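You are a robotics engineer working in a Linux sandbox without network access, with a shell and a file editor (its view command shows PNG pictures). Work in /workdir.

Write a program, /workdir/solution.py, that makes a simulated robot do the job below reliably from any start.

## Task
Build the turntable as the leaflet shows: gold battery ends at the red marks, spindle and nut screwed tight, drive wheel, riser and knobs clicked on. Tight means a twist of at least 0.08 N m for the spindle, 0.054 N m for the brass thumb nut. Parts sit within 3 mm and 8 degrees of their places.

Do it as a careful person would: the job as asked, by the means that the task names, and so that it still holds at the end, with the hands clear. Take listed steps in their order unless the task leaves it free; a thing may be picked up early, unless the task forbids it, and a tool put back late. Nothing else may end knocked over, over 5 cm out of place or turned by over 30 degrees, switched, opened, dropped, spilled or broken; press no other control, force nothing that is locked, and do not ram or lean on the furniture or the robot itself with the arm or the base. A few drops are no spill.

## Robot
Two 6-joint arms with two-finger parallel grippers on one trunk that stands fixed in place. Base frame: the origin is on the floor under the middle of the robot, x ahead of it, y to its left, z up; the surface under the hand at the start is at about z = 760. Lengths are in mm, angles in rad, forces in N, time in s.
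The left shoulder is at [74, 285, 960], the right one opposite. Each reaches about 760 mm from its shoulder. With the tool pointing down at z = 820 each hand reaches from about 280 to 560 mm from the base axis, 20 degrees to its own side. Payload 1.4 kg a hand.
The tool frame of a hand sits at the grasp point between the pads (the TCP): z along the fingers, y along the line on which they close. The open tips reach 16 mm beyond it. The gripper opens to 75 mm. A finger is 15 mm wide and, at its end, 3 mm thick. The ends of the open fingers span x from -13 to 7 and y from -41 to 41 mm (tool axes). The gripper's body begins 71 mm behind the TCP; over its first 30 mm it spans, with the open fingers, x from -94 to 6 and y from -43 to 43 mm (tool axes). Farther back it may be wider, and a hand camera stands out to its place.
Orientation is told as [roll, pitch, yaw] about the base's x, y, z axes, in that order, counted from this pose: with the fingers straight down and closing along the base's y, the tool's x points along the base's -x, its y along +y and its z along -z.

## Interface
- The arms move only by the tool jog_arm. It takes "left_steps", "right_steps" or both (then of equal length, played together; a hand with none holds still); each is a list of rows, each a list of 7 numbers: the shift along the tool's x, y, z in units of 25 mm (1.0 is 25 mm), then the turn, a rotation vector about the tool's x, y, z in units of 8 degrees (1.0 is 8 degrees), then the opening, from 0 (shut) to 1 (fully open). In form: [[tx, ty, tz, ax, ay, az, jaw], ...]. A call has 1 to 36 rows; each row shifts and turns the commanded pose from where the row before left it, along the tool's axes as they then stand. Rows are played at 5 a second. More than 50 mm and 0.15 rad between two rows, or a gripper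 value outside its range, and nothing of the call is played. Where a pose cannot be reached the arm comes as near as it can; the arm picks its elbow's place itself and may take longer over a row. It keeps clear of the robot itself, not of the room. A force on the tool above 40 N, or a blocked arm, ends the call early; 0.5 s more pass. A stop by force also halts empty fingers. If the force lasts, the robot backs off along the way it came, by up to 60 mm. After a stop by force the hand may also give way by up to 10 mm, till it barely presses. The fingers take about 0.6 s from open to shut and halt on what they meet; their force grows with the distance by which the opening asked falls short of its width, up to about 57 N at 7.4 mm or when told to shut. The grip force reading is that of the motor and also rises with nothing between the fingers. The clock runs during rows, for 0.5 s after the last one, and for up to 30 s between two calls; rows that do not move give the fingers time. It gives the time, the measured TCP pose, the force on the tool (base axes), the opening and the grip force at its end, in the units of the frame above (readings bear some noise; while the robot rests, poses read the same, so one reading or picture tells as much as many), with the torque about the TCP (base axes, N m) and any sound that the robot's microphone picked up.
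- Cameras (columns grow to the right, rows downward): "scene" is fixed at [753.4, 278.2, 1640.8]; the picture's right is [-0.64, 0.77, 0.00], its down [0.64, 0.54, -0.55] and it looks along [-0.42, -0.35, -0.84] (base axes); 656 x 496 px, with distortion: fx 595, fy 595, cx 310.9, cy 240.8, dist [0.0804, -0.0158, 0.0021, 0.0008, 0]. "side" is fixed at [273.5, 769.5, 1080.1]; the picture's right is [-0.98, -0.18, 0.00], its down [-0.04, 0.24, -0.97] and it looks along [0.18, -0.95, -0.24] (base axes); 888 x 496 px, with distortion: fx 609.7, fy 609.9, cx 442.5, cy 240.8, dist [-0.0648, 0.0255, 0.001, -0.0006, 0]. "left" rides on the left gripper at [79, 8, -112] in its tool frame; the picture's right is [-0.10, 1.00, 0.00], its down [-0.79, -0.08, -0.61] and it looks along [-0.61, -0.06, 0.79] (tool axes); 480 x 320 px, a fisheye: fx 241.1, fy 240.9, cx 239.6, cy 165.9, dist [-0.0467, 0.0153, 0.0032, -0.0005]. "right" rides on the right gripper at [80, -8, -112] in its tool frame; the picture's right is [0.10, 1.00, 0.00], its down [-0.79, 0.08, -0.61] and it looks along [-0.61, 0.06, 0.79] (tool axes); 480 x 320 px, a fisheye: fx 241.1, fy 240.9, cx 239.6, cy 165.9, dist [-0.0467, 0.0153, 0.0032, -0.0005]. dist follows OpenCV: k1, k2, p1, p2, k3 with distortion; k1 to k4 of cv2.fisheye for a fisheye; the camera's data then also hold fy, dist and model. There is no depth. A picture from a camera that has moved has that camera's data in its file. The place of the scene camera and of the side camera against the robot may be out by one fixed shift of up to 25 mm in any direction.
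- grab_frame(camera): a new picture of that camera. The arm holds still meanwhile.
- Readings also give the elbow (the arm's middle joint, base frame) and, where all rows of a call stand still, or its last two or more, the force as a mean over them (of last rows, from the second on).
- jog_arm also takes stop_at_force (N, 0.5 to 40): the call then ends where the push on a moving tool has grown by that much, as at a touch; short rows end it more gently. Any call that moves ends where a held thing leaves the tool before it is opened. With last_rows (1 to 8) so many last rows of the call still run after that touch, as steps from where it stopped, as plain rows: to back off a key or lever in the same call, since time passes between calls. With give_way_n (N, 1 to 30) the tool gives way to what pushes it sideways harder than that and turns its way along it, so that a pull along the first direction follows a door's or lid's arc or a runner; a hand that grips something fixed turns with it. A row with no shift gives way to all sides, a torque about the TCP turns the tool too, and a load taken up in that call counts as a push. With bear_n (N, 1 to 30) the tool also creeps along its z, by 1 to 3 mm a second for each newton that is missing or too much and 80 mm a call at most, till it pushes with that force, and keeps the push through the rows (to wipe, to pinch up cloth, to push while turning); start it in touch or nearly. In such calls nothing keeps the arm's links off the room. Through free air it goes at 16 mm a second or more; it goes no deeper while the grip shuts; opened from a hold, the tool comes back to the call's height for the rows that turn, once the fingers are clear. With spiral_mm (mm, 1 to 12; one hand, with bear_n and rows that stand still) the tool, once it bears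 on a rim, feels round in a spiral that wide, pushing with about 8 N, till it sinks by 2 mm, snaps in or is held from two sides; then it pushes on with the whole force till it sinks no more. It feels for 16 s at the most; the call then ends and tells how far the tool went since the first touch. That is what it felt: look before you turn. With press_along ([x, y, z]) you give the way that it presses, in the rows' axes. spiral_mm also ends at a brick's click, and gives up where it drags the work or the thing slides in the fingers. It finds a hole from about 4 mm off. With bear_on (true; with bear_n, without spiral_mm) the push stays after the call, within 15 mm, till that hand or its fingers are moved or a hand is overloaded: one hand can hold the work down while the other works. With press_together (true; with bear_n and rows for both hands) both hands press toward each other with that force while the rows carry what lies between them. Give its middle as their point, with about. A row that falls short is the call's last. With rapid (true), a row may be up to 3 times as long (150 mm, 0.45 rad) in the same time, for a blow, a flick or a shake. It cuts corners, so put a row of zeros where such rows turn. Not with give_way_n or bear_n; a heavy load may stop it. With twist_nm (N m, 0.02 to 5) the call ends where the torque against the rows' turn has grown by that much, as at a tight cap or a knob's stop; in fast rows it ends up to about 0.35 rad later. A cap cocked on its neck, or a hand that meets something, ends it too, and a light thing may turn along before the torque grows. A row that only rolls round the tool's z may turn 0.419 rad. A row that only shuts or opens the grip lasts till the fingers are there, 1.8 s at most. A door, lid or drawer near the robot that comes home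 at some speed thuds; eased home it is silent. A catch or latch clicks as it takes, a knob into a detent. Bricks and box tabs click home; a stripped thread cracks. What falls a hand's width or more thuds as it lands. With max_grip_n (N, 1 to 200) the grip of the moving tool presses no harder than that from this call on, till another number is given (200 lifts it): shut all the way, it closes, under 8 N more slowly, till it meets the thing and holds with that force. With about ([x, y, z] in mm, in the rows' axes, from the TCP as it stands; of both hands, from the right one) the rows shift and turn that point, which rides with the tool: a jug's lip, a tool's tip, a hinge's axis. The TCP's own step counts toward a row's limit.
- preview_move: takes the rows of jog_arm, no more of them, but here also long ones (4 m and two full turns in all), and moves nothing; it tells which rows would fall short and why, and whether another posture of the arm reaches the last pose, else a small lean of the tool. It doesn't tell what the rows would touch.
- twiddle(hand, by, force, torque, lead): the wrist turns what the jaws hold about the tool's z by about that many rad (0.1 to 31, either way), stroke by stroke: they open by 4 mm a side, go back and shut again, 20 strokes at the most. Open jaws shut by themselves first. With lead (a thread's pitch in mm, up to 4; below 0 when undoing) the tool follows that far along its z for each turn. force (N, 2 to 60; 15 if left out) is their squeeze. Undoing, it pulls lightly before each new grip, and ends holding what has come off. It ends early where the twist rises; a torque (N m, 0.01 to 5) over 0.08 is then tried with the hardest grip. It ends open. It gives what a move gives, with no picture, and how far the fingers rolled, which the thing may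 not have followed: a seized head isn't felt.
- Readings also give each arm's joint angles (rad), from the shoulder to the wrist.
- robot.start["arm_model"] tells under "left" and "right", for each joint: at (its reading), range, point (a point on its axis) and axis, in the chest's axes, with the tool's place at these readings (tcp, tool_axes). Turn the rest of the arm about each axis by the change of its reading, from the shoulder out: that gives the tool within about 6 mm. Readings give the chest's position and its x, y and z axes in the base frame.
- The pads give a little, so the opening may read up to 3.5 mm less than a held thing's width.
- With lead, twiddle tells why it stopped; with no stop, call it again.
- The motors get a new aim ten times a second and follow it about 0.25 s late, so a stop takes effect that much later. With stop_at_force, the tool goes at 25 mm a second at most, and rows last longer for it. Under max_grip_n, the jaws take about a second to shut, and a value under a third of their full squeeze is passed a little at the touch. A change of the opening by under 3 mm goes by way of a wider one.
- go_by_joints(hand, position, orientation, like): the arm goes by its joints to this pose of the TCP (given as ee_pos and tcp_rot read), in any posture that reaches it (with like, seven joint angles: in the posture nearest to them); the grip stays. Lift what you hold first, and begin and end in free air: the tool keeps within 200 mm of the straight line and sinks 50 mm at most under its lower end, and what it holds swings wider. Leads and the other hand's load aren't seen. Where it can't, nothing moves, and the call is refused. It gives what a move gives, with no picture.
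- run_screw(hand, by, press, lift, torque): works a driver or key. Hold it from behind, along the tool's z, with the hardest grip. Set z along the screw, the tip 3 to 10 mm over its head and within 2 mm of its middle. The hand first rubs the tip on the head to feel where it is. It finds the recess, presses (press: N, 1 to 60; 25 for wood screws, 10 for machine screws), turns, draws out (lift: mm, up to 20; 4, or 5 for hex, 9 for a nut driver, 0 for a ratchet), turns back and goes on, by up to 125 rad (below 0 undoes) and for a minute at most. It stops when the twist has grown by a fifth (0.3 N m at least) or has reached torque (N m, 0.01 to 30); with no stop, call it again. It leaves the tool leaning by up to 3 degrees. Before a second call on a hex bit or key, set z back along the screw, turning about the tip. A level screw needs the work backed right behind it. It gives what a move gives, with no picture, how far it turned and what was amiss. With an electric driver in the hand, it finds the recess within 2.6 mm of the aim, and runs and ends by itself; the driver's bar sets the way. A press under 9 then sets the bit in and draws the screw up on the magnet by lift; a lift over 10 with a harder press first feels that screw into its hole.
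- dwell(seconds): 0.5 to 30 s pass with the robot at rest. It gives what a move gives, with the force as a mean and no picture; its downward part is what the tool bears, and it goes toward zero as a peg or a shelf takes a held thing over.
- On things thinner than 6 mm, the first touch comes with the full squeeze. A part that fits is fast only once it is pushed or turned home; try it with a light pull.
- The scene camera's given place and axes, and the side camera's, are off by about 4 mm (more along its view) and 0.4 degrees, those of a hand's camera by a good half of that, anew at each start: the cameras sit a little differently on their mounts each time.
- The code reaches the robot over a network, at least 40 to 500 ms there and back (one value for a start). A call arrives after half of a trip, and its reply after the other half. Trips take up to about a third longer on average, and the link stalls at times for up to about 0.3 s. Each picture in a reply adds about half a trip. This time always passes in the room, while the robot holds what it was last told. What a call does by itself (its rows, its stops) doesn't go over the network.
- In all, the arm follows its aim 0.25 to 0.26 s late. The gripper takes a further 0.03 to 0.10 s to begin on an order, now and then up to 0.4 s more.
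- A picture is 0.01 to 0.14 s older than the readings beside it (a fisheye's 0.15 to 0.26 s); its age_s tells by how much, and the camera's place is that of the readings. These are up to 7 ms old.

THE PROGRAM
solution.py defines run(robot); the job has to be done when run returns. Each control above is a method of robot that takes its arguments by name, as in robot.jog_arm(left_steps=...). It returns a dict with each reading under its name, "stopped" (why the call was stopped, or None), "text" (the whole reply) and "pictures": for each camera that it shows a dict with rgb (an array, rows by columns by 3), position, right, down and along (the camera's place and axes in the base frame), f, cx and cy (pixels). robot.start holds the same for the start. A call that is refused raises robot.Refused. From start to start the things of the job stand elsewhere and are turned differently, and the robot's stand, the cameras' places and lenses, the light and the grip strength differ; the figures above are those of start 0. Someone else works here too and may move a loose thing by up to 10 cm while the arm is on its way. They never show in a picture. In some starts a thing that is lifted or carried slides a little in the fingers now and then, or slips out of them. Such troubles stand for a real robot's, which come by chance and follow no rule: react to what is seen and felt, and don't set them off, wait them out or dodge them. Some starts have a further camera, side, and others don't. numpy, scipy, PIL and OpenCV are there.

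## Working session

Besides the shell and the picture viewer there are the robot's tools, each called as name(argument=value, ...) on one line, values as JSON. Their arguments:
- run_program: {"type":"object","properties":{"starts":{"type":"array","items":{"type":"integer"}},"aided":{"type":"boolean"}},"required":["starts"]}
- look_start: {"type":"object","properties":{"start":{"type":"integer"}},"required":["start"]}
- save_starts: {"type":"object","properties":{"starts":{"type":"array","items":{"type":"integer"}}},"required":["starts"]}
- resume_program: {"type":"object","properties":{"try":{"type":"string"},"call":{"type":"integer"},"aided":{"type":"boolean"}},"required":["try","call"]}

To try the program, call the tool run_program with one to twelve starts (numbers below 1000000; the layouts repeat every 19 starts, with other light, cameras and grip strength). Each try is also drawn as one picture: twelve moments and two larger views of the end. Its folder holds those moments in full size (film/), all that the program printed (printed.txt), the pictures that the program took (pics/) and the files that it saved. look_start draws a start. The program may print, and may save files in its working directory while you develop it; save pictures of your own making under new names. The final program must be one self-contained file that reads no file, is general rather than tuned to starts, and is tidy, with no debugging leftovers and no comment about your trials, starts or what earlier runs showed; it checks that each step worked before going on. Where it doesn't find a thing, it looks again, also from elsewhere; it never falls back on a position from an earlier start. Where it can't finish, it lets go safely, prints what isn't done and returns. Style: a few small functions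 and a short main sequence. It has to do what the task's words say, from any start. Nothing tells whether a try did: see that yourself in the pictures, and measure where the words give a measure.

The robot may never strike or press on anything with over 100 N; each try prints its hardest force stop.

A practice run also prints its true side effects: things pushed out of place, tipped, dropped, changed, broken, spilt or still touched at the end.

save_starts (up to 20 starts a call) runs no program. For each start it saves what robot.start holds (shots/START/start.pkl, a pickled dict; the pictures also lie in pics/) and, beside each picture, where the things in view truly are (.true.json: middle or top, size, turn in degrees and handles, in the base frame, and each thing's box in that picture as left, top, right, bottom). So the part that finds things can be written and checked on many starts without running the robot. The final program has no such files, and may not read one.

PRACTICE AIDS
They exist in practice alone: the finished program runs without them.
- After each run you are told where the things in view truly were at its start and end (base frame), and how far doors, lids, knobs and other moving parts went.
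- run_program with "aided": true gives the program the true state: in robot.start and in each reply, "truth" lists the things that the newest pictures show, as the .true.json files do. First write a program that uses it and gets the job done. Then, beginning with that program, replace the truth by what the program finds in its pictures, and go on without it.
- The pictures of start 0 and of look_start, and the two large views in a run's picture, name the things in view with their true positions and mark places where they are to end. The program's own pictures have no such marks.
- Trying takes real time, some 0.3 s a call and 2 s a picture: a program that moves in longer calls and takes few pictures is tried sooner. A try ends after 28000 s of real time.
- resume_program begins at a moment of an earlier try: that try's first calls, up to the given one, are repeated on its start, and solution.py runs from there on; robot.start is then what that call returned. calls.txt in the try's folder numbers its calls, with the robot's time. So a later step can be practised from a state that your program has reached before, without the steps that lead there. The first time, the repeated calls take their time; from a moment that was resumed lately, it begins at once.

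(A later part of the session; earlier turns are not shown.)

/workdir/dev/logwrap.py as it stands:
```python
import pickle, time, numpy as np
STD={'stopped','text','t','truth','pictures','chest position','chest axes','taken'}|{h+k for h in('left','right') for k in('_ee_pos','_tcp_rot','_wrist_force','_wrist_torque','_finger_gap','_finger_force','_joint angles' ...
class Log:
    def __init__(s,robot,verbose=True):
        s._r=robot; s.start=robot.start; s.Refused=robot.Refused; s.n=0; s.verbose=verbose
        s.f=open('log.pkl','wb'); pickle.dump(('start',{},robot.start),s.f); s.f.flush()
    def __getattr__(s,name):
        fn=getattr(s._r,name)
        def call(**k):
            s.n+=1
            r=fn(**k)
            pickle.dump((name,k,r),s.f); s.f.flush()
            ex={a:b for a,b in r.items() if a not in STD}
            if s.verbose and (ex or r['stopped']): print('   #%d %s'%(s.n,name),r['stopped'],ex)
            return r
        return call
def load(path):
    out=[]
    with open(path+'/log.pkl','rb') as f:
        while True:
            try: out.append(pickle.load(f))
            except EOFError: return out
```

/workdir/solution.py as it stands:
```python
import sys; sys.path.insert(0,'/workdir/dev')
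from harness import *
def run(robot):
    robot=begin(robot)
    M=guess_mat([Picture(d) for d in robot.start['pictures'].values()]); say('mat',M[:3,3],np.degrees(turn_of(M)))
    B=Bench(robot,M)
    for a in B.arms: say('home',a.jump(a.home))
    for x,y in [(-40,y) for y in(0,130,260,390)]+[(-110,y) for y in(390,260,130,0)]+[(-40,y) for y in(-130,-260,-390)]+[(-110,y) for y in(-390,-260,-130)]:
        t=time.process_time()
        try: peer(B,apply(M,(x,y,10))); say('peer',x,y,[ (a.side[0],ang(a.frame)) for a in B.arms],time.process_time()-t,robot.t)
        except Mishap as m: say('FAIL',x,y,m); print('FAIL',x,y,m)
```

```bash
cd /workdir; cat src/g_work.py; cat dev/harness.py; cat runs/012_start0/solution.py
```

```text
from f_plan import *


# ---------------------------------------------------------------- handling

def pick(bench, arm, part, hold):
    arm.opening = part.width + MARGIN
    travel(bench, arm, raised(part.frame @ hold, HOVER))
    if bench.spot(bench.look(arm), part) < 0.1:
        raise Mishap("it is not where it was seen")
    arm.glide(raised(part.frame @ hold, 1))
    arm.settle(part.frame @ hold, PAD, 1.0, 0.9)
    arm.shut(25)
    if abs(arm.gap - part.width + 1.5) > 4:
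        raise Mishap("the fingers missed it")
    bench.spot(bench.look(arm), part)
    part.ride_on(arm)
    part.local = nudged(inverse(hold), twist_between(inverse(hold), part.local) * (1, 0, 1, 0, 1, 0))
    arm.glide(raised(arm.frame, HOVER))


def approach(arm, part, frame):
    """Bring the held part to 3 mm over a pose, from where the shoulder alone lowers it onto that."""
    tool, foot = frame @ inverse(part.local), part.local[:3, 3]
    joints = arm.solve(tool)
    joints[1] += 4 / arm.levers(foot)[2, 1]
    arm.glide(arm.tool(joints))
    arm.settle(arm.tool(joints), foot, 1.5, 2)


def dip(arm, part, mouth):
    """Lower the held part through the mouth of its site; gives where it gets to from there."""
    tool, foot = mouth @ inverse(part.local), part.local[:3, 3]
    arm.settle(tool, foot, np.inf, 0.45)
    entered = arm.joints - np.eye(6)[1] * ((part.frame - mouth)[2, 3] + 1.5) / arm.levers(foot)[2, 1]
    onward = arm.line(tool, raised(tool, -3.5), 2) - arm.solve(tool)
    arm.follow(np.vstack([np.linspace(arm.joints, entered, 4)[1:], entered + onward]))
    return (part.frame - mouth)[:3, 3]


def sink(arm, part, frame):
    """Lower the held part straight down to a pose, or as far as it goes freely; gives the height that is left."""
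    left, aim = (part.frame - frame)[2, 3], np.inf
    while 0 < aim and 1 < left < aim + 4:
        aim = max(left - 14, -2)
        arm.glide(raised(arm.frame, aim - left), 4)
        left = (part.frame - frame)[2, 3]
    return left


def insert(bench, arm, part, seat):
    """Take the held part into its site. Where it meets the rim, try where the way in is then most likely."""
    travel(bench, arm, raised(bench.base.frame @ seat @ inverse(part.local), part.depth + 16))
    bench.spot_in_hand(bench.look(arm), part)
    offsets = shifts_within(3, 3, 0, 0.25)
    chances = np.exp(-(offsets[:, :3, 3] ** 2).sum(1) / 3)
    for attempt in range(10):
        approach(arm, part, raised(bench.base.frame @ seat, part.depth))
        bench.spot_in_hand(bench.look(arm), part)
        offset = offsets[chances.argmax()]
        reached = dip(arm, part, offset @ raised(bench.base.frame @ seat, part.depth)) + offset[:3, 3]
        note("DIP", part, attempt, offset[:2, 3], reached)
        if reached[2] < (-1.2 if part.name == "nut" else -2.2):
            left = 0 if part.twist else sink(arm, part, bench.base.frame @ seat)
            note("SUNK", left)
            if left < 5 or attempt > 2:
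                return
        chances *= 1 - 0.7 * np.exp(-((offsets[:, :2, 3] - reached[:2]) ** 2).sum(1) / 2)
        height = (part.frame - bench.base.frame @ seat)[2, 3]
        arm.glide(raised(arm.frame, part.depth + 4 - height))
    raise Mishap("it does not go in")


def set_down(bench, arm, part, frame):
    travel(bench, arm, raised(frame @ inverse(part.local), 16))
    bench.spot_in_hand(bench.look(arm), part)
    arm.glide(raised(frame @ inverse(part.local), -1.5), 4)


def swing(bench, arm, part, tool):
    """The first and last turn about the part's axis, in degrees and clockwise, that the tool can go through."""
    obstacles, angles = bench.obstacles(part), [0]
    for step in (10, -10) * 18:
        angle = max(angles) + step if step > 0 else min(angles) + step
        if len(angles) < 19 and effort(arm, tool(angle)) < EASY and crowding(tool(angle), part.width + MARGIN, obstacles) < 2:
            angles.append(angle)
    return max(angles), min(angles)


def screw(bench, arm, part, seat):
    hold, angle, height = inverse(part.local), 0, (part.frame - bench.base.frame @ seat)[2, 3]

    def tool(angle):
        return raised(bench.base.frame @ seat, height) @ spin(Z, angle) @ hold

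    def arc(start, end):
        return arm.solve(np.array([tool(each) for each in np.linspace(start, end, 2 + int(abs(end - start) / 7.3))]))

    first, last = swing(bench, arm, part, tool)
    note("swing", first, last, height)
    tight = 0
    for stroke in range(40):
        path = arc(angle, last)
        try:
            arm.follow(np.vstack([path, path[-1:], path[-1:]]), 4, twist_nm=1.5 * part.twist * (1 + tight / 2))
        except Mishap:
            tight += 1
        reached = np.degrees(turn_of(arm.frame @ inverse(tool(last)))[2]) + last
        note("STROKE", stroke, reached, height, (arm.frame - tool(reached))[:3, 3], arm.reply[arm.side + "_wrist_torque"][2], arm.force, np.degrees(arm.aim - arm.joints))
        height = max(0, height - (angle - reached) / 360 * 1.25)
        arm.open(part.width + MARGIN + 4)
        arm.follow(arc(reached, first))
        part.carrier, part.local = bench.base, raised(seat, height)
        bench.look(arm)
        truth(bench, arm, part)
        arm.settle(tool(first), PAD, 1.5, 1.5)
        arm.shut(25 if part.name == "spindle" else 10)
        angle = first
        if tight > 3:
            return


def truth(*what):
    pass


def release(bench, arm, part, target, seat):
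    arm.open(part.width + MARGIN / 2)
    if target is bench.base:
        part.carrier, part.local = target, seat
    else:
        part.carrier, part.local = None, target.frame @ seat
        part.attitude = pose((seat[2, 3] - MAT_TOP) * Z, seat[:3, :3])
    arm.glide(raised(arm.frame, HOVER))
    return bench.spot(bench.look(arm), part)


def fit(bench, part):
    while part.carrier is not bench.base:
        arm, hold, target, seat = plan_leg(bench, part)
        for other in bench.arms:
            if other is not arm and abs(other.joints - other.home).max() > 0.1:
                travel(bench, other, other.tool(other.home))
        pick(bench, arm, part, hold)
        if target is bench.base:
            insert(bench, arm, part, seat)
            arm.press(part.push)
            note("PRESSED", (part.frame - bench.base.frame @ seat)[:3, 3])
            if part.twist:
                screw(bench, arm, part, seat)
        else:
            set_down(bench, arm, part, target.frame @ seat)
        release(bench, arm, part, target, seat)


def note(*what):
    pass
"""dev only: logging hooks, state snapshots"""
import os
for k in('OMP_NUM_THREADS','OPENBLAS_NUM_THREADS'): os.environ[k]='1'
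from dv import *
import logwrap,traceback
import g_work,f_plan,e_bench,d_arm
from g_work import *
cv2.setNumThreads(1)
class H: robot=None; bench=None; out=None; states=None
def say(*a):
    t=' '.join(x.name if isinstance(x,Thing) else '%.2f'%x if isinstance(x,(float,np.floating)) else np.array2string(x,precision=1,suppress_small=True,separator=',').replace(' ','') if isinstance(x,np.ndarray) else str(x) for x in a)
    print('#%d'%getattr(H.robot,'n',0),t,file=H.out,flush=True)
g_work.note=say
ARM=('error','doubt','aim','seen_at','opening','mount','told_mount','mount_twists','joints','gap')
def dump(B):
    car=[None,B.mat,B.base,*B.arms]
    return dict(arms=[{k:getattr(a,k) for k in ARM} for a in B.arms],
      things=[(t.local,car.index(t.carrier),getattr(t,'attitude',None)) for t in(B.mat,B.base,B.room,*B.parts)])
def restore(B,S):
    car=[None,B.mat,B.base,*B.arms]
    for a,d in zip(B.arms,S['arms']): a.__dict__.update(pickle.loads(pickle.dumps(d)))
    for t,(l,c,at) in zip((B.mat,B.base,B.room,*B.parts),S['things']): t.local,t.carrier,t.attitude=l,car[c],at
def snap(tag,part=None):
    if H.states: pickle.dump((H.robot.n,tag,part and H.bench.parts.index(part),dump(H.bench)),H.states); H.states.flush()
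def states(run):
    out=[]
    with open(rundir(run)+'/states.pkl','rb') as f:
        while True:
            try: out.append(pickle.load(f))
            except EOFError: return out
def rundir(run): return run if os.path.isdir(run) else glob.glob('/workdir/runs/*'+run)[0]
def deg(t): return t*[1,1,1,57.3,57.3,57.3]
class Log(logwrap.Log):
    def __getattr__(s,name):
        fn=getattr(s._r,name)
        def call(**k):
            s.n+=1; r=fn(**k); s.t=r.get('t',getattr(s,'t',0)) if 't' in r else s.__dict__.get('t',0)
            slim=dict(r)
            if 'pictures' in r: slim['pictures']={c:{**p,'rgb':cv2.imencode('.png',np.asarray(p['rgb']))[1]} for c,p in r['pictures'].items()}
            pickle.dump((name,k,slim),s.f); s.f.flush()
            if r.get('truth'): s.truth=r['truth']
            ex={a:b for a,b in r.items() if a not in logwrap.STD}
            if ex: say('  !',*(('%s: %s'%x).replace('; the commanded pose is now the measured one','').replace(', approached as far as the arm can','') for x in ex.items()))
            return r
        return call
def unpack(r): return {**r,'pictures':{c:{**p,'rgb':cv2.imdecode(p['rgb'],1)} for c,p in r['pictures'].items()}}
def hook(owner,name,after=None,before=None):
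    fn=getattr(owner,name)
    def w(*a,**k):
        x=before(*a) if before else None
        try: r=fn(*a,**k)
        except Mishap as m:
            if not hasattr(m,'said'): m.said=1; say('  MISHAP in',name,m)
            raise
        if after: after(x,r,*a)
        return r
    setattr(owner,name,w)
    for m in(g_work,f_plan):
        if getattr(m,name,None) is fn: setattr(m,name,w)
def _init(x,r,B,*a): H.bench=B
hook(Bench,'__init__',_init)
def _al(x,r,e,*a): H.edges=e
hook(Edges,'align',_al)
def _base(B): F=inverse(B.mat.frame)@B.base.frame; return np.r_[F[:2,3]-(16.6,0),np.degrees(turn_of(F)[2])]
hook(Bench,'look',lambda x,r,B,a:say('  look',a.side[0],H.edges.share(),len(H.edges.owner),deg(twist_between(x[1],a.frame)),'base',_base(B)),lambda B,a:(snap('look'+a.side[0]),a.frame))
hook(Bench,'spot',lambda x,r,B,p,t:say('  spot',r,len(H.edges.owner),deg(twist_between(x[1],t.frame))),lambda B,p,t:(snap('spot',t),t.frame))
def _free(B,p,t):
    snap('inhand',t); f=t.frame
    for re in((6,3),(3,2)): e=Edges(p,[t],B.things(),1); e.align({t:doubt(2,3)},re)
    d=deg(twist_between(f,t.frame)); t.frame=f; return f,d
hook(Bench,'spot_in_hand',lambda x,r,B,p,t:say('  inhand',r,len(H.edges.owner),deg(twist_between(x[0],t.frame)),'free',x[1]),_free)
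hook(Arm,'settle',lambda x,r,a,f,p,*_:say('  settle',H.robot.n-x,apply(a.frame,p)-apply(f,p)),lambda *a:H.robot.n)
hook(Arm,'shut',lambda x,r,a,f:say('  shut',a.gap,a.reply[a.side+'_finger_force'],deg(twist_between(x,a.frame))),lambda a,f:a.frame)
hook(Arm,'press',lambda x,r,a,f:say('  press',f,deg(twist_between(x,a.frame))),lambda a,f:a.frame)
hook(f_plan,'plan_leg',lambda x,r,B,p:say('PLAN',p,B.parts.index(p),r[0].side,ang(p.frame@r[1]),r[2],ang(r[2].frame@r[3]@r[1]),'t=%.0f'%H.robot.t),lambda B,p:snap('plan',p))
def _truth(x,r,B,arm,p,*a):
    T=[t for t in H.robot.__dict__.get('truth',[]) if NAMES.get(t['name'])==p.name]
    if T and hasattr(H,'M'):
        c=apply(H.M@inverse(B.mat.frame)@p.frame,(p.points[:,2].min()+p.points[:,2].max())/2*Z); t=min(T,key=lambda t:np.linalg.norm(t['centre']-c))
        say('  TRUTH',np.array(t['centre'])-c,t['yaw'],t['tilt'],t['foot_top_z'])
hook(g_work,'release',_truth); g_work.truth=lambda *a:_truth(0,0,*a)
def begin(robot):
    H.robot=Log(robot); H.robot.t=0; H.out=open('notes.txt','w'); H.states=open('states.pkl','wb'); return H.robot
def track(run,nd=12):
    """per call: (n, name, side, aim, joints, reply, kwargs)"""
    L=load(rundir(run)); out=[]
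    class R: start=L[0][2]
    A={s:Arm(R,s) for s in('left','right')}; cmd={s:forward(a.joints) for s,a in A.items()}
    for n,(name,k,r) in enumerate(L):
        if name=='go_by_joints':
            s=k['hand']; cmd[s]=pose(k['position']-A[s].shoulder,Rotation.from_euler('xyz',k['orientation']).as_matrix())@DOWN; A[s].note(r); q=A[s].joints
        elif name=='jog_arm':
            s='left' if 'left_steps' in k else 'right'
            for row in np.round(k[s+"_steps"],nd): cmd[s]=cmd[s]@pose(np.array(row[:3])*25,np.radians(row[3:6])*8)
            A[s].note(r); q=A[s].joints
        elif name=='grab_frame' and k['camera'] in A:
            s=k['camera']; q=backward(pose(-A[s].shoulder)@Picture(unpack(r)['pictures'][s]).told@inverse(A[s].told_mount))
        else: out.append((n,name,None,None,None,r,k)); continue
        out.append((n,name,s,backward(cmd[s]),q,r,k))
    return out
def show(run,a,b):
    T=track(run)
    for i in range(a,b+1):
        n,name,s,aim,q,r,k=T[i]
        if s: print(n,name[:4],'%.2f'%r.get('t',0),'aim-q',np.degrees(aim-q),'dq',np.degrees(q-T[i-1][4]),np.round(r.get(s+'_mean force',r.get(s+'_wrist_force',0)),1),r.get(s+'_wrist_torque',''))
class Replay:
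    def __init__(s,run):
        s.L=load(rundir(run)); s.S=states(run); s.start=s.L[0][2]; s.n=0; H.robot=s; H.out=sys.stdout; s.B=Bench(s,np.eye(4))
    def grab_frame(s,camera): return unpack(s.L[s.n][2])
    def at(s,n):
        """redo the look of call n; returns arm, picture"""
        st=[x for x in s.S if x[0]==n-1 and x[1].startswith('look')][-1]; restore(s.B,st[3]); s.n=n; a=s.B.arms[st[1][-1]=='r']
        try: return a,s.B.look(a)
        except Mishap: restore(s.B,st[3]); return a,a.picture()[0]
    def after(s,n): return [(x[1],s.B.parts[x[2]]) for x in s.S if x[0]==n and x[1] in('spot','inhand')]
def tag(im,t): im=np.ascontiguousarray(im); cv2.putText(im,str(t),(4,16),0,.55,(255,255,0),1); return im
def rectify(p,F,u,v,ur,vr,o=(0,0,0),sc=12,gain=1.6):
    """view of the plane o+a*u+b*v of frame F with a 5 mm grid"""
    a,b=np.meshgrid(np.arange(*ur,1/sc),np.arange(vr[1],vr[0],-1/sc))
    im=(p.sample(p.pixels(apply(F,np.add(o,a[...,None]*u+b[...,None]*v))),p.rgb)*gain).clip(0,255).astype(np.uint8)
    for x in range(-100,100,5):
        for y in range(-100,100,5): cv2.circle(im,(round((x-ur[0])*sc),round((vr[1]-y)*sc)),2 if x==0 or y==0 else 1,(255,0,0) if x==0 or y==0 else (255,255,255),-1)
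    return im

def first(run):
    with open(rundir(run)+'/log.pkl','rb') as f: return pickle.load(f)[2]
def resume(robot,run,n):
    """bench as it was after call n of an earlier run"""
    robot=begin(robot); now=robot.start; robot.start=first(run); robot.n=n; B=Bench(robot,np.eye(4))
    restore(B,[x for x in states(run) if x[0]==n][-1][3]); H.M=truemat(shot(int(run.split('start')[1])%19)[1])
    for a in B.arms:
        if a.side+'_joint angles' in now: a.reply=now
    robot.f=open('log.pkl','wb'); pickle.dump(('start',{},robot.start),robot.f)
    for i in range(n): pickle.dump(('skip',{},{}),robot.f)
    return robot,B
def album(run):
    """bench with all looks of a run redone"""
    R=Replay(run); H.out=open(os.devnull,'w'); P=[R.at(x[0]+1)[1] for x in R.S if x[1].startswith('look')]; H.out=sys.stdout
    return R.B,P,shot(int(run.split('start')[1])%19)[1]
def resurvey(run,quiet=True):
    """redo the looks of a survey run with the present code"""
    R=Replay(run); B=R.B; S=[x for x in R.S if x[1].startswith('look')]; M=S[0][3]['things'][0][0]; B.__init__(R,M); P=[]; info=[]
    if quiet: H.out=open(os.devnull,'w')
    for n,k,_,st in S:
        i=k[-1]=='r'; a=B.arms[i]; R.n=n+1
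        for key in('aim','joints','gap','opening'): setattr(a,key,st['arms'][i][key])
        t=time.time()
        try: P.append(B.look(a)); e=Edges(P[-1],B.things()); e.align({P[-1]:0*SLIDING},(2,)); info.append('%s%.0f/%.0f'%(k[-1],100*e.share(B.mat,60),100*e.share(B.base,60))+'*'*(time.time()-t>.8)+('(%.1f)'%abs(_base(B)).max() if abs(_base(B)).max()>1 else ''))
        except Mishap: info.append('FAIL')
    H.out=sys.stdout
    return B,P,shot(int(run.split('start')[1])%19)[1],info
class Cases:
    def __init__(s,f='/tmp/cases.pkl'):
        s.C=pickle.load(open(f,'rb')); s.start=first(s.C[0][0]); s.B=Bench(s,np.eye(4)); H.out=open(os.devnull,'w'); H.robot=s
    def get(s,c):
        restore(s.B,c[2]); p=Picture(list(unpack(c[3])['pictures'].values())[0]); p.frame=c[4]; p.blind=np.unpackbits(c[5]).reshape(320,480); return p,s.B.parts[c[6]]
def sv(s,IDX=(0,1,2,3,8,9,10)):
    st,P,T=pickle.load(open('/tmp/sv%d.pkl'%s,'rb')); L=load(rundir('016_start%d'%s)); D=[list(unpack(r)['pictures'].values())[0] for a,k,r in L if a=='grab_frame']
    class R: start=L[0][2]
    B=Bench(R,np.eye(4)); restore(B,st); B.obstacles(); Q=[Picture(D[i]) for i in IDX]
    for q,i in zip(Q,IDX): q.frame,q.blind=P[i].frame,P[i].blind
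    return B,Q,T
def mosaic(B,P):
    y,x=np.meshgrid(np.arange(-480,481),np.arange(-215,151)); pts=apply(B.mat.frame,np.stack([x,y,0*x+14],-1))
    W=np.array([sight(B,p,pts.reshape(-1,3)).reshape(x.shape) for p in P]); I=np.array([p.sample(p.pixels(pts)) for p in P])
    return (np.take_along_axis(I,W.argmax(0)[None,...,None],0)[0]*(W.max(0)>.02)[...,None]).clip(0,255).astype(np.uint8)
import sys; sys.path.insert(0,'/workdir/dev')
from harness import *
def run(robot):
    robot=begin(robot); T=shot(int(os.getcwd().split('start')[1])%19)[1]; H.M=truemat(T)
    B=Bench(robot,H.M); from_truth(B,T)
    for a in B.arms: a.jump(a.home)
    for a in B.arms:
        for y in(300,200,100):
            travel(B,a,pose((min(H.M[0,3]-60,380),np.clip(H.M[1,3]*a.sign+y,20,600)*a.sign,930))@spin(Z,-a.sign*20)@DOWN); B.look(a)
        travel(B,a,a.tool(a.home))
    for p in B.parts:
        if p.local is None: continue
        if p.stand is None and p.name!='knob':
            T=[t for t in robot.grab_frame(camera='scene')['truth'] if NAMES[t['name']]==p.name]
            from_truth(B,T,H.M)
        try: fit(B,p)
        except Mishap as m:
            print(p.name,m); a=p.carrier
            if a in B.arms:
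                a.open(p.width+8); a.glide(raised(a.frame,40))
            p.carrier=p.local=None
            if p.name in('spindle','platter'): break
    print('cpu',time.process_time())
```

```bash
cd /workdir; cat solution.py; cat dev/t46.py; cat dev/t42.py; cat dev/ed.py; ls runs; ls dev
```

```text
import sys; sys.path.insert(0,'/workdir/dev')
from harness import *
def run(robot):
    robot=begin(robot)
    M=guess_mat([Picture(d) for d in robot.start['pictures'].values()]); say('mat',M[:3,3],np.degrees(turn_of(M)))
    B=Bench(robot,M)
    for a in B.arms: say('home',a.jump(a.home))
    for x,y in [(-40,y) for y in(0,130,260,390)]+[(-110,y) for y in(390,260,130,0)]+[(-40,y) for y in(-130,-260,-390)]+[(-110,y) for y in(-390,-260,-130)]:
        t=time.process_time()
        try: peer(B,apply(M,(x,y,10))); say('peer',x,y,[ (a.side[0],ang(a.frame)) for a in B.arms],time.process_time()-t,robot.t)
        except Mishap as m: say('FAIL',x,y,m); print('FAIL',x,y,m)
from harness import *
ims=[]; IDX=eval(sys.argv[1])
for s in map(int,sys.argv[2:]):
    B,P,T=sv(s,IDX); M=truemat(T); out=[]; t0=time.time()
    for p in sorted([p for p in B.parts if p.local is None],key=lambda p:-p.width):
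        cs=[]; hs=hunches(B,p,P)
        for i,pl in enumerate(hs):
            V=best_views(B,P,apply(B.mat.frame,pl))
            if V: cs+=[(*confirm(B,p,f,V,9*SLIDING),i) for f in likely_poses(B,p,V[0],pl)]
        key=lambda c:c[0].sum()+.15*(c[1][2,2]>.9)
        cs.sort(key=key,reverse=True)
        if not cs: out.append(p.name+' NONE'); continue
        c=[apply(inverse(B.mat.frame)@x[1],p.middle) for x in cs]
        tr=[np.array(t['centre'])-M[:3,3] for t in T if NAMES[t['name']]==p.name][0]
        other=[x[0] for x,y in zip(cs,c) if np.linalg.norm(y-c[0])>12]+[np.zeros(2)]; alt=[x[0] for x,y in zip(cs,c) if np.linalg.norm(y-c[0])<12 and x[1][:3,2]@cs[0][1][:3,2]<.9]+[np.zeros(2)]
        out.append('%s[%d/%d] %.0f,%.0f o%.0f,%.0f a%.0f,%.0f e%.0f%s'%(p.name[:3],cs[0][2],len(hs),*100*cs[0][0],*100*other[0],*100*alt[0],np.linalg.norm(c[0]-tr),'' if cs[0][1][2,2]>.99 else ' T%.0f'%np.degrees(np.arccos(cs[0][1][2,2]))))
        for x,y in zip(cs,c):
            if np.linalg.norm(y-c[0])>12 and x[0].sum()>.78 and p is not B.parts[-3]:
                g=Thing('g',p.solids,x[1]); m=apply(x[1],p.middle)
                for q in best_views(B,P,m)[:2]:
                    u=np.clip(q.pixels(m).round().astype(int),30,(450,290)); ims.append(tag(overlay(q,[g],4,(u[0]-30,u[1]-30,u[0]+30,u[1]+30),B.things()),'%d %s %.0f,%.0f'%(s,p.name,*100*x[0])))
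                break
        p.frame=cs[0][1]
    print(s,'%.0fs'%(time.time()-t0),'; '.join(out),flush=True)
if ims: sheet(ims,8,'/workdir/v/fp%s.png'%sys.argv[2])
from harness import *
for s in(1,3,5,7,8,12,13,14,16,17):
    t=time.time(); B,P,T,info=resurvey('016_start%d'%s); print(s,'%.0fs'%(time.time()-t),*info)
    for p in P: p.blurred={}
    pickle.dump((dump(B),P,T),open('/tmp/sv%d.pkl'%s,'wb'))
"""tiny edit helpers"""
import glob
def _f(k): return glob.glob('/workdir/src/%s_*.py'%k)[0] if len(k)==1 else '/workdir/'+k
def rep(k,old,new):
    s=open(_f(k)).read(); assert s.count(old)==1,(k,s.count(old),old); open(_f(k),'w').write(s.replace(old,new))
def fn(k,name,new):
    """replace a whole def/class by name"""
    import ast
    s=open(_f(k)).read(); N=[n for n in ast.walk(ast.parse(s)) if isinstance(n,(ast.FunctionDef,ast.ClassDef)) and n.name==name]; assert len(N)==1,(name,len(N))
    L=s.split('\n'); n=N[0]; a=min([n.lineno]+[d.lineno for d in n.decorator_list])-1; b=n.end_lineno
    if not new.strip():
        while b<len(L) and not L[b].strip(): b+=1
    L[a:b]=new.strip('\n').split('\n') if new.strip() else []; open(_f(k),'w').write('\n'.join(L))
002_start0
003_start0
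004_start0
005_start12
006_start12
006_start2
007_start0
007_start5
007_start9
008_start0
008_start12
009_start0
009_start12
009_start2
010_start0
011_start0
012_start0
012_start12
012_start2
013_start0
014_start0
015_start12
016_start1
016_start12
016_start13
016_start14
016_start16
016_start17
016_start3
016_start5
016_start7
016_start8
P.pkl
__pycache__
ba.py
cam.py
cv.py
dv.py
ed.py
harness.py
kin.py
kin0.py
logwrap.py
mkbench.py
model0.py
ov.py
shares.py
simple.py
sv.py
t1.py
t10.py
t11.py
t12.py
t13.py
t14.py
t15.py
t16.py
t17.py
t18.py
t19.py
t2.py
t20.py
t21.py
t22.py
t23.py
t3.py
t30.py
t31.py
t32.py
t4.py
t40.py
t41.py
t42.py
t43.py
t44.py
t45.py
t46.py
t47.py
t48.py
t49.py
t5.py
t6.py
t7.py
t8.py
t9.py
views12.pkl
```

```bash
cd /workdir; cat dev/dv.py dev/logwrap.py; cat dev/t21.py; grep -v "look\|settle" runs/012_start0/notes.txt | cut -c1-170 | head -230
```

```text
"""dev helpers"""
import sys; sys.path[:0]=['/workdir/src','/workdir/dev']
import pickle,json,glob,time
from c_kit import *
from model0 import overlay,sheet
from logwrap import load
np.set_printoptions(precision=2,suppress=True,linewidth=190)
NAMES={'roller':'roller','battery':'battery','circuit board':'board','motor':'motor','ball bearing':'bearing','turntable platter':'platter','spacer washer':'washer','drive wheel':'wheel','spindle':'spindle','brass thumb nut':'nut','display riser':'riser','control knob':'knob'}
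def shot(s):
    st=pickle.load(open(f'/workdir/shots/{s}/start.pkl','rb')); T={}
    for f in glob.glob(f'/workdir/shots/{s}/pics/*.true.json'):
        for t in json.load(open(f))['things']: T[t['name'],tuple(t['centre'])]=t
    return st,list(T.values())
def truemat(T): return pose(np.array([t for t in T if t['name']=='ball bearing'][0]['centre'])*[1,1,0]+[92.2,-140,760])
def from_truth(B,T,M=None):
    """place loose parts from truth (dev)"""
    M=truemat(T) if M is None else M
    for t in T:
        n=NAMES[t['name']]; p=[p for p in B.parts if p.name==n][0]
        if p.stand is not None: continue
        c=np.array(t['centre'])-M[:3,3]
        p.frame=B.grounds(p,c[None])[0]@(np.eye(4) if t['tilt']<30 else spin(Z,t['yaw'])@[a for a in p.attitudes(360) if abs(a[2,2])<.3][0])
def ang(F):
    """tilt from down, yaw of -x axis"""
    return round(np.degrees(np.arccos(-F[2,2].clip(-1,1)))*(1 if F[2,0]<=0 else -1)), round(np.degrees(np.arctan2(-F[0,1],F[1,1])))
import pickle, time, numpy as np
STD={'stopped','text','t','truth','pictures','chest position','chest axes','taken'}|{h+k for h in('left','right') for k in('_ee_pos','_tcp_rot','_wrist_force','_wrist_torque','_finger_gap','_finger_force','_joint angles','_elbow','_mean force'," joints allow a turn about the tool's z of")}
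class Log:
    def __init__(s,robot,verbose=True):
        s._r=robot; s.start=robot.start; s.Refused=robot.Refused; s.n=0; s.verbose=verbose
        s.f=open('log.pkl','wb'); pickle.dump(('start',{},robot.start),s.f); s.f.flush()
    def __getattr__(s,name):
        fn=getattr(s._r,name)
        def call(**k):
            s.n+=1
            r=fn(**k)
            pickle.dump((name,k,r),s.f); s.f.flush()
            ex={a:b for a,b in r.items() if a not in STD}
            if s.verbose and (ex or r['stopped']): print('   #%d %s'%(s.n,name),r['stopped'],ex)
            return r
        return call
def load(path):
    out=[]
    with open(path+'/log.pkl','rb') as f:
        while True:
            try: out.append(pickle.load(f))
            except EOFError: return out
from dv import *
from g_work import *
import f_plan
class R: pass
oc=f_plan.cheapest_route; C=[]
def cr(*a):
    r=oc(*a); C.append(r[0]); return r
f_plan.cheapest_route=cr
for s in map(int,sys.argv[1:]):
    st,T=shot(s); r=R(); r.start=st; B=Bench(r,truemat(T)); from_truth(B,T); out=[]; t0=time.time()
    for p in B.parts:
        if p.local is None: continue
        o=p.name[:4]
        for leg in range(3):
            try: arm,hold,tg,seat=plan_leg(B,p)
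            except Mishap: o+=' FAIL'; break
            o+=' %s%.0f(%d/%d>%d/%d)'%(arm.side[0].upper(),C[-1],*ang(p.frame@hold),*ang(tg.frame@seat@hold))
            if tg is B.base: break
            p.carrier,p.local=None,tg.frame@seat
        p.carrier,p.local=B.base,p.site; out.append(o)
    print(s,'%.1fs'%(time.time()-t0),'; '.join(out))
#16 PLAN roller 0 right (25, 0) base (27, 45) t=30
#18   spot 0.91 100 [0.,-0.3,0.,0.,-0.,-0.6]
#22   shut 20.80 22.50 [0.2,-1.,-0.6,0.1,0.1,-0.1]
#23   spot 0.89 53 [0.1,0.3,0.,0.,0.,-0.1]
#26   inhand 0.84 56 [0.,0.,0.,-0.,0.,-0.] free [1.8,1.9,-1.4,0.5,-0.5,-0.5]
#32   inhand 0.87 67 [-0.,-0.,-0.,0.,-0.,0.] free [1.4,1.6,-1.3,-5.4,5.4,2.]
#40 DIP roller 0 [0.,0.] [-1.4,-0.5,-4.4]
#41 SUNK 1.97
#43   press 4 [-0.7,0.3,-3.3,-0.1,-0.4,0.]
#43 PRESSED [-1.4,-0.1,-1.3]
#46   spot 0.77 96 [-0.4,-1.3,0.,0.,-0.,0.3]
#46   TRUTH [1.3,0.3,-0.] -44.00 90 [783.0, 810.0]
#46 PLAN roller 1 right (10, 0) base (14, -45) t=71
#48   spot 0.92 95 [-0.1,-0.2,0.,-0.,0.,0.9]
#53   shut 20.80 21.50 [-1.6,0.4,1.1,0.1,0.4,0.]
#54   spot 0.81 48 [-0.2,0.2,0.,-0.,0.,-0.1]
#57   inhand 0.87 55 [0.,0.,0.,0.,0.,0.] free [1.1,-0.8,-1.,-1.9,-1.8,-0.2]
#59   inhand 0.72 61 [-0.,-0.,0.,-0.,0.,0.] free [1.5,-1.,-1.6,0.9,0.9,-1.3]
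#63 DIP roller 0 [0.,0.] [-1.2,-0.5,-4.7]
#64 SUNK -0.31
#66   press 4 [0.1,0.3,0.7,0.1,-0.1,0.]
#66 PRESSED [-0.3,0.1,0.4]
#69   spot 0.85 84 [-0.2,0.2,0.,-0.,-0.,-1.2]
#69   TRUTH [0.3,-0.,-0.] -135.00 90 [783.0, 810.0]
#69 PLAN roller 2 right (10, 0) base (14, -45) t=103
#71   spot 0.88 98 [-0.1,-0.2,0.,-0.,0.,0.1]
#79   shut 20.80 22.60 [-0.1,-0.5,-0.2,0.1,0.1,-0.1]
#80   spot 0.90 51 [-0.1,0.4,0.,0.,0.,0.2]
#83   inhand 0.83 58 [-0.,-0.,0.,0.,-0.,0.] free [1.7,-1.,-1.7,1.6,1.4,-3.4]
#85   inhand 0.92 60 [-0.,-0.,0.,0.,0.,0.] free [0.6,-0.7,-0.8,-0.1,-0.1,-1.3]
#86 DIP roller 0 [0.,0.] [-0.4,-0.4,-4.1]
#87 SUNK -0.37
#89   press 4 [0.7,-1.3,0.1,0.1,-0.,-0.2]
#89 PRESSED [0.4,-1.6,-0.3]
#92   spot 0.92 93 [-0.1,-0.,0.,0.,-0.,-1.]
#92   TRUTH [0.,-0.4,0.] -135.00 90 [783.0, 810.0]
#92 PLAN roller 3 right (10, 0) base (10, 45) t=137
#94   spot 0.79 96 [-0.,0.2,0.,-0.,-0.,0.6]
#97   shut 20.80 21.30 [0.,-0.,0.1,-0.,-0.,0.]
#98   spot 0.80 51 [-0.1,0.1,0.,0.,-0.,0.3]
#101   inhand 0.74 61 [0.,0.,0.,0.,0.,-0.] free [2.6,2.8,-4.1,-4.5,4.3,0.1]
#104   inhand 0.78 60 [0.,0.,0.,0.,-0.,-0.] free [2.4,2.7,-3.8,-4.6,4.5,-0.2]
#112 DIP roller 0 [0.,0.] [-1.2,0.7,-5.]
#113 SUNK -1.14
#115   press 4 [-0.6,0.2,-0.1,0.,0.,0.2]
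#115 PRESSED [-1.6,0.3,-1.2]
#118   spot 0.64 91 [-0.2,-0.6,0.,-0.,0.,-0.6]
#118   TRUTH [-0.4,1.,0.] -46.00 90 [783.0, 810.0]
#118 PLAN battery 4 right (0, 0) mat (0, 90) t=173
#120   spot 0.78 156 [-0.1,-0.1,0.,-0.,0.,0.5]
#129   shut 12.90 26.20 [0.7,0.3,0.7,0.,-0.2,0.]
#130   spot 0.95 77 [0.1,-0.,0.,0.,-0.,-0.4]
#133   inhand 0.78 77 [0.,0.,-0.,0.,-0.,0.] free [-0.7,0.9,-1.7,2.2,-0.,0.5]
#137   spot 0.87 154 [-0.1,-0.4,0.,0.,-0.,-0.5]
#137   TRUTH [-0.1,-0.6,0.3] 0.00 90 [768.0, 784.0]
#137 PLAN battery 4 left (15, -90) base (15, 0) t=202
#140   spot 0.85 148 [0.,-0.2,0.,0.,-0.,0.2]
#144   shut 13.20 17.30 [-0.7,-0.1,-1.9,0.1,0.1,-0.]
#145   spot 0.56 94 [-1.4,0.1,0.,-0.,0.,-9.1]
#148   inhand 0.91 70 [0.,0.,0.,-0.,-0.,-0.] free [-0.7,0.1,0.7,0.,0.9,-0.4]
#150   inhand 0.89 71 [0.,0.,0.,0.,-0.,0.] free [-0.5,0.2,0.6,-0.,0.5,-0.3]
#156 DIP battery 0 [0.,0.] [-0.6,-0.5,-3.8]
#157 SUNK -0.25
#159   press 8 [0.,-0.3,0.2,0.,0.,-0.2]
#159 PRESSED [-0.5,-1.,-0.1]
#162   spot 0.70 108 [0.2,0.,0.,-0.,-0.,-0.2]
#162   TRUTH [-0.2,-0.2,-0.] 90.00 90 [778.0, 794.0]
#162 PLAN battery 5 right (10, 0) base (10, 0) t=246
#165   spot 0.83 156 [0.,0.1,0.,-0.,-0.,0.3]
#170   shut 13.20 23.90 [0.1,-0.,0.2,0.,-0.2,0.]
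#171   spot 0.84 69 [0.6,0.3,0.,-0.,0.,-0.]
#174   inhand 0.99 67 [0.,0.,0.,-0.,0.,0.] free [-0.1,0.2,0.2,0.,0.6,0.]
#176   inhand 1.00 65 [0.,0.,0.,-0.,0.,0.] free [-0.1,0.,0.2,0.1,0.5,-0.5]
#181 DIP battery 0 [0.,0.] [-1.,-0.,-4.7]
#182 SUNK -0.01
#184   press 8 [0.6,-0.3,-0.,0.1,0.,-0.]
#184 PRESSED [-0.6,-0.8,-0.]
#187   spot 0.91 117 [-1.8,-0.3,0.,-0.,-0.,-1.1]
#187   TRUTH [1.,0.5,0.] -91.00 90 [778.0, 794.0]
#187 PLAN board 6 right (10, 0) base (10, 0) t=285
#189   spot 0.78 138 [-0.2,0.5,0.,-0.,0.,-0.4]
#198   shut 38.90 21.50 [-0.6,0.5,-1.3,0.2,0.3,-0.1]
#199   spot 0.68 98 [0.1,-0.,0.,0.,0.,-0.5]
#202   inhand 0.75 159 [0.,0.,0.,-0.,0.,-0.] free [1.2,0.2,-1.1,0.6,0.3,1.1]
#204   inhand 0.84 154 [0.,0.,0.,-0.,0.,0.] free [1.,0.2,-1.1,0.4,0.6,0.9]
#212 DIP board 0 [0.,0.] [-0.6,-0.7,-3.4]
#213 SUNK 0.16
#215   press 8 [-0.2,0.,0.3,-0.,-0.,-0.1]
#215 PRESSED [-0.7,-0.7,0.5]
#218   spot 0.74 144 [-0.7,-0.3,0.,-0.,-0.,-0.1]
#218   TRUTH [-1.1,0.1,0.2] -90.00 1 [780.0, 806.0]
#219 PLAN motor 7 right (25, -20) base (25, 50) t=327
#221   spot 0.55 176 [-0.1,0.3,0.,0.,0.,-0.]
#227   shut 22.80 22.00 [1.3,-0.7,-0.1,-0.3,-0.4,0.1]
#228   spot 0.66 131 [1.,-0.1,0.,0.,0.,0.]
#231   inhand 0.57 133 [0.,0.,0.,0.,-0.,0.] free [-1.7,-1.1,-0.5,-3.6,3.6,-0.1]
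#240   inhand 0.61 128 [-0.,-0.,0.,0.,0.,-0.] free [-0.8,-1.7,0.1,-3.3,0.5,-0.]
#246 DIP motor 0 [0.,0.] [-0.4,1.,-2.4]
#247 SUNK -0.97
#249   press 8 [0.6,-1.1,1.,0.1,0.,-0.1]
#249 PRESSED [-0.2,1.4,0.]
#252   spot 0.71 122 [-0.7,-1.2,0.,-0.,-0.,-0.]
#252   TRUTH [0.5,1.2,-0.5] 33.00 0 [779.0, 804.0]
#253 PLAN wheel 8 right (25, 20) base (25, 30) t=374
#255   spot 0.97 165 [-0.2,-0.,0.,0.,0.,0.]
#260   shut 28.40 21.80 [0.,0.,0.,0.,0.,0.]
#261   spot 0.98 109 [0.3,-0.2,0.,0.,0.,-0.]
#264   inhand 1.00 112 [-0.,0.,-0.,0.,-0.,-0.] free [0.6,0.7,-0.7,-0.3,0.9,0.]
#266   inhand 0.99 112 [0.,0.,0.,0.,-0.,0.] free [0.7,0.9,-0.7,0.6,0.7,-0.]
#269 DIP wheel 0 [0.,0.] [0.1,0.1,-2.3]
#270 SUNK 0.50
#271   ! jog_arm None {'heard': 'snap'}
#272   press 15 [-0.1,-0.4,-1.1,-0.1,0.2,-0.]
#272 PRESSED [0.4,-0.3,-0.6]
#275   spot 0.86 153 [-0.6,-0.4,0.,-0.,-0.,0.]
#275   TRUTH [0.4,0.2,0.2] -79.00 0 [796.0, 806.0]
#276 PLAN spindle 9 right (15, 80) base (15, 40) t=406
#278   spot 0.68 179 [0.,0.1,0.,0.,0.,-0.]
#284   shut 6.60 49.00 [0.9,0.1,0.8,0.1,-0.3,-0.]
#285   spot 0.62 124 [1.7,0.1,0.,0.,0.,-0.]
#288   inhand 0.61 127 [0.,-0.,0.,-0.,-0.,-0.] free [1.3,0.9,-1.6,-1.,-1.6,0.]
#294   inhand 0.59 128 [0.,0.,0.,-0.,-0.,0.] free [0.8,0.7,-1.1,-0.1,-1.5,0.]
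#295 DIP spindle 0 [0.,0.] [-0.3,-0.6,-3.3]
#295 SUNK 0
#297   press 4 [0.4,0.3,-1.2,0.1,-0.1,-0.]
#297 PRESSED [0.1,-0.3,6.5]
#297 swing 90 -90 6.45
#298   ! jog_arm stopped in row 4 (right hand): the torque grew by the amount asked; the commanded pose is now the measured one {'stopped in row 4 (right hand)': 'the tor
#299 STROKE 0 -4.42 6.45 [0.2,-0.6,-0.3] -0.03 [-1.4,-0.4,0.5] [0.1,0.,-0.,0.,-0.,0.1]
#302   TRUTH [0.4,-0.3,1.6] 144.00 0 [788.0, 848.0]
#305   shut 6.60 43.40 [-0.,-0.6,-0.3,-0.3,0.,0.1]
#306 STROKE 1 -89.42 6.44 [-1.4,2.4,-0.3] 0.04 [1.9,2.8,6.] [-0.1,1.7,0.,0.7,-0.5,-0.5]
#309   TRUTH [0.4,-0.1,1.2] -35.00 0 [787.0, 847.0]
#311   shut 6.60 42.80 [0.3,0.,-0.2,-0.1,0.,0.]
#312 STROKE 2 -89.27 5.81 [-2.4,2.8,-0.4] 0.05 [-0.2,-0.3,2.7] [-0.2,1.7,-0.,0.7,-0.7,-0.6]
#315   TRUTH [0.5,-0.1,0.8] 145.00 0 [786.0, 846.0]
#316   shut 6.60 42.60 [0.7,0.8,-0.1,-0.1,0.2,0.2]
#317 STROKE 3 -89.59 5.19 [-0.5,1.,-0.5] 0.00 [1.4,0.7,5.5] [-0.,1.4,0.6,0.2,-0.3,-0.4]
#320   TRUTH [0.5,-0.1,1.4] -34.00 0 [786.0, 846.0]
#322   shut 6.90 42.40 [-0.5,-1.1,-3.4,-0.2,0.2,0.2]
#323 STROKE 4 -89.42 4.57 [-1.8,2.5,-3.6] 0.03 [-0.1,0.8,4.1] [-0.,0.9,0.9,0.2,-0.8,-0.5]
#326   TRUTH [0.4,-0.,1.1] 146.00 0 [785.0, 845.0]
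#328   shut 6.60 48.00 [1.1,-0.6,-0.6,-0.2,-0.2,0.1]
#329 STROKE 5 -89.42 3.94 [-2.3,3.3,-1.3] 0.11 [-0.6,-0.6,3.3] [-0.1,1.1,1.1,-0.,-0.9,-0.5]
#332   TRUTH [0.5,0.1,0.7] -34.00 0 [784.0, 844.0]
#333   shut 6.60 44.20 [-0.5,0.2,-0.3,-0.1,0.2,0.3]
#334 STROKE 6 -89.60 3.32 [-1.,1.7,-0.3] 0.07 [-1.6,-1.8,3.5] [-0.,1.3,0.8,0.1,-0.5,-0.4]
#337   TRUTH [0.5,-0.1,1.3] 146.00 0 [784.0, 844.0]
#338   shut 6.60 42.30 [-0.4,-0.1,-0.3,-0.2,0.2,0.4]
#339 STROKE 7 -89.39 2.70 [-1.4,1.7,-0.6] 0.05 [-0.9,0.4,3.7] [-0.,1.,1.4,-0.3,-0.5,-0.6]
#342   TRUTH [0.4,-0.1,0.9] -34.00 0 [783.0, 843.0]
#343   shut 6.60 42.90 [-0.3,-0.,-0.3,-0.1,0.3,0.1]
#344   ! jog_arm stopped in row 28 (right hand): the torque grew by the amount asked; the commanded pose is now the measured one {'stopped in row 28 (right hand)': 'the t
#345 STROKE 8 -89.82 2.08 [-0.7,1.6,0.5] 0.06 [1.1,-0.4,0.4] [0.,0.,0.,0.,-0.,-0.]
#348   TRUTH [0.5,0.,1.5] 146.00 0 [783.0, 843.0]
#349   shut 6.60 42.70 [-0.5,0.6,-0.3,-0.2,0.3,0.3]
#350 STROKE 9 -89.63 1.45 [-1.4,1.8,-0.7] 0.00 [0.4,1.9,4.6] [-0.,1.3,0.8,0.1,-0.6,-0.3]
#353   TRUTH [0.4,0.,1.2] -34.00 0 [782.0, 842.0]
#356   shut 6.90 34.10 [0.4,-0.2,-1.9,-0.1,0.1,0.1]
#357 STROKE 10 -89.65 0.83 [-1.7,1.8,-2.7] 0.02 [-1.9,-1.7,3.1] [-0.1,1.1,0.8,0.1,-0.6,-0.3]
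#360   TRUTH [0.4,0.1,0.8] 147.00 0 [781.0, 841.0]
#361   shut 6.90 31.80 [1.6,0.5,-1.3,-0.,0.2,-0.]
#362 STROKE 11 -89.83 0.20 [-1.,1.4,-2.] 0.00 [-1.6,-1.,3.6] [0.,0.6,1.8,-0.6,-0.6,-0.2]
#365   TRUTH [0.4,-0.1,1.] -33.00 0 [781.0, 841.0]
#367   shut 6.90 41.80 [0.7,-0.4,-0.4,-0.2,-0.,0.]
#368 STROKE 12 -88.90 0 [-2.4,1.3,-2.8] 0.08 [-3.2,-3.2,1.1] [0.,1.,0.8,0.1,-0.8,-1.1]
#371   TRUTH [0.4,0.1,0.] 152.00 0 [780.0, 840.0]
#373   shut 6.90 35.30 [-0.3,-0.9,-1.3,-0.5,0.3,0.]
#374 STROKE 13 -88.94 0 [-0.3,0.6,-1.] 0.06 [-0.3,0.1,3.8] [0.,1.4,0.5,0.5,-0.2,-1.1]
#377   TRUTH [0.5,0.1,0.] 152.00 0 [780.0, 840.0]
#382   shut 6.60 41.70 [0.3,0.4,0.9,0.2,-0.2,-0.]
#383 STROKE 14 -88.94 0 [-0.9,1.1,-1.8] 0.11 [-3.,-1.8,3.3] [-0.1,1.,1.1,0.,-0.1,-1.]
#386   TRUTH [0.5,0.1,0.] 149.00 0 [780.0, 840.0]
#388   shut 6.60 48.00 [0.5,0.2,-1.3,0.,-0.1,-0.]
#389 STROKE 15 -88.89 0 [-1.1,1.6,-0.9] 0.12 [0.6,0.4,5.] [-0.1,1.5,0.3,0.6,-0.4,-1.1]
#392   TRUTH [0.4,-0.1,0.] 149.00 0 [780.0, 840.0]
#393   shut 6.90 42.20 [-0.,-0.,-1.7,-0.2,0.4,0.3]
#394 STROKE 16 -89.03 0 [-1.,1.5,-1.8] 0.12 [-1.1,-1.8,2.] [0.,0.8,1.6,-0.3,-0.7,-1.]
#397   TRUTH [0.4,0.,0.] 149.00 0 [780.0, 840.0]
#398   shut 6.60 48.10 [-0.6,-0.9,0.2,-0.2,0.4,0.3]
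#399 STROKE 17 -88.96 0 [0.6,-0.5,0.8] 0.08 [0.7,0.8,3.8] [0.1,1.1,1.6,-0.4,0.1,-1.1]
#402   TRUTH [0.4,-0.,0.] 149.00 0 [780.0, 840.0]
#410   shut 6.90 42.80 [1.3,0.1,-0.8,0.3,-0.4,-0.1]
#411 STROKE 18 -88.89 0 [-1.7,1.6,-2.2] 0.11 [0.4,0.1,3.5] [-0.,1.6,-0.1,0.9,-0.6,-1.1]
#414   TRUTH [0.4,0.,0.] 149.00 0 [780.0, 840.0]
#415   shut 6.60 48.40 [0.,0.2,-0.7,0.1,-0.1,0.3]
#416 STROKE 19 -88.64 0 [-1.3,1.9,-0.7] 0.06 [-0.9,0.1,2.7] [-0.,1.2,0.9,0.2,-0.6,-1.4]
#419   TRUTH [0.4,0.3,0.] 149.00 0 [780.0, 840.0]
#422   shut 6.90 43.20 [0.8,0.7,1.7,0.2,-0.2,0.]
#423 STROKE 20 -88.96 0 [-0.5,0.2,-1.8] 0.11 [-1.8,-1.,3.2] [0.,1.3,0.6,0.3,-0.1,-1.1]
#426   TRUTH [0.4,0.1,0.] 149.00 0 [780.0, 840.0]
#427   shut 6.90 42.80 [0.2,0.5,-3.,-0.1,0.3,0.3]
#428 STROKE 21 -89.41 0 [-2.4,2.9,-3.2] 0.09 [0.4,-0.4,3.3] [-0.1,0.6,1.6,-0.4,-1.,-0.5]
#431   TRUTH [0.4,0.2,0.] 149.00 0 [780.0, 840.0]
#433   shut 6.90 42.30 [-0.2,-0.7,-3.9,-0.2,0.3,0.2]
#434 STROKE 22 -89.24 0 [-2.3,1.7,-5.] 0.06 [-2.8,-2.9,1.1] [-0.,1.,0.4,0.5,-0.7,-0.7]
#437   TRUTH [0.4,0.1,0.] 149.00 0 [780.0, 840.0]
#438   shut 6.90 43.10 [0.6,-0.1,-1.4,-0.2,0.2,0.1]
#439 STROKE 23 -89.16 0 [-0.6,1.1,-1.5] 0.08 [1.8,1.3,3.9] [0.1,0.9,1.3,-0.1,-0.7,-1.]
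#442   TRUTH [0.5,0.1,0.] 149.00 0 [780.0, 840.0]
#447   shut 6.60 48.20 [-0.2,0.9,0.3,0.3,-0.2,0.1]
#448 STROKE 24 -89.31 0 [-0.4,1.2,-1.3] 0.05 [1.3,-0.4,3.7] [0.,1.1,1.1,0.,-0.4,-0.7]
#451   TRUTH [0.5,0.2,0.] 149.00 0 [780.0, 840.0]
#452   shut 6.90 43.20 [0.2,0.3,-0.1,0.,0.2,0.1]
#453 STROKE 25 -89.09 0 [-0.2,0.9,-0.] 0.05 [1.8,1.7,4.6] [0.,1.2,1.1,-0.,-0.3,-1.]
#456   TRUTH [0.4,0.1,0.] 149.00 0 [780.0, 840.0]
#459   shut 6.90 41.60 [0.4,0.8,-1.6,0.2,0.1,0.3]
#460 STROKE 26 -89.34 0 [-2.6,3.,-3.5] 0.03 [1.6,1.7,4.7] [-0.1,1.,0.7,0.3,-0.9,-0.6]
#463   TRUTH [0.5,-0.5,0.] 148.00 0 [780.0, 840.0]
#465   shut 6.60 48.20 [-0.6,-0.9,-1.3,-0.2,0.3,0.1]
#466 STROKE 27 -88.78 0 [-0.8,1.,-0.5] 0.10 [-0.3,0.6,4.4] [-0.1,1.3,0.9,0.2,-0.2,-1.2]
#469   TRUTH [0.5,-0.7,0.] 148.00 0 [780.0, 840.0]
#473   shut 6.90 43.50 [0.7,-0.,-0.2,-0.1,-0.1,0.]
#474 STROKE 28 -88.97 0 [-1.4,1.6,-0.9] 0.07 [-2.,-1.8,4.7] [0.,1.2,0.8,0.1,-0.7,-1.1]
#477   TRUTH [0.5,-0.6,0.] 148.00 0 [780.0, 840.0]
#478   shut 6.60 47.70 [-0.7,-0.9,-1.,-0.2,0.4,0.2]
#479 STROKE 29 -89.00 0 [-1.1,1.9,-0.3] 0.04 [1.3,1.,3.] [0.,1.4,0.6,0.3,-0.7,-1.]
#482   TRUTH [0.5,-0.6,0.] 148.00 0 [780.0, 840.0]
#484   shut 6.90 41.80 [1.,1.1,-0.,0.1,-0.,0.1]
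#485 STROKE 30 -89.27 0 [-1.7,2.4,-2.6] 0.09 [2.,1.9,4.4] [-0.1,1.1,0.8,0.3,-0.7,-0.7]
#488   TRUTH [0.5,-0.6,0.] 148.00 0 [780.0, 840.0]
#489   shut 6.90 42.40 [-0.1,-0.,-0.3,-0.1,0.2,0.4]
#490 STROKE 31 -89.14 0 [-1.,1.9,-0.4] 0.07 [0.1,-0.5,4.3] [-0.1,0.8,1.8,-0.5,-0.5,-0.8]
#493   TRUTH [0.6,-0.3,0.] 148.00 0 [780.0, 840.0]
#494   shut 6.90 42.50 [-0.6,0.6,-1.1,-0.,0.2,0.3]
#495 STROKE 32 -88.84 0 [-1.4,2.1,-0.6] 0.08 [-0.4,-1.,2.4] [0.,1.1,1.2,-0.1,-0.8,-1.2]
#498   TRUTH [0.6,-0.6,0.] 148.00 0 [780.0, 840.0]
#500   shut 6.90 32.80 [-0.8,-0.3,-4.6,-0.1,0.2,0.1]
#501 STROKE 33 -89.27 0 [-1.3,2.5,-5.4] 0.03 [2.2,2.3,4.5] [0.,0.9,0.5,0.8,-1.,-0.8]
#504   TRUTH [0.5,-0.5,0.] 148.00 0 [780.0, 840.0]
```

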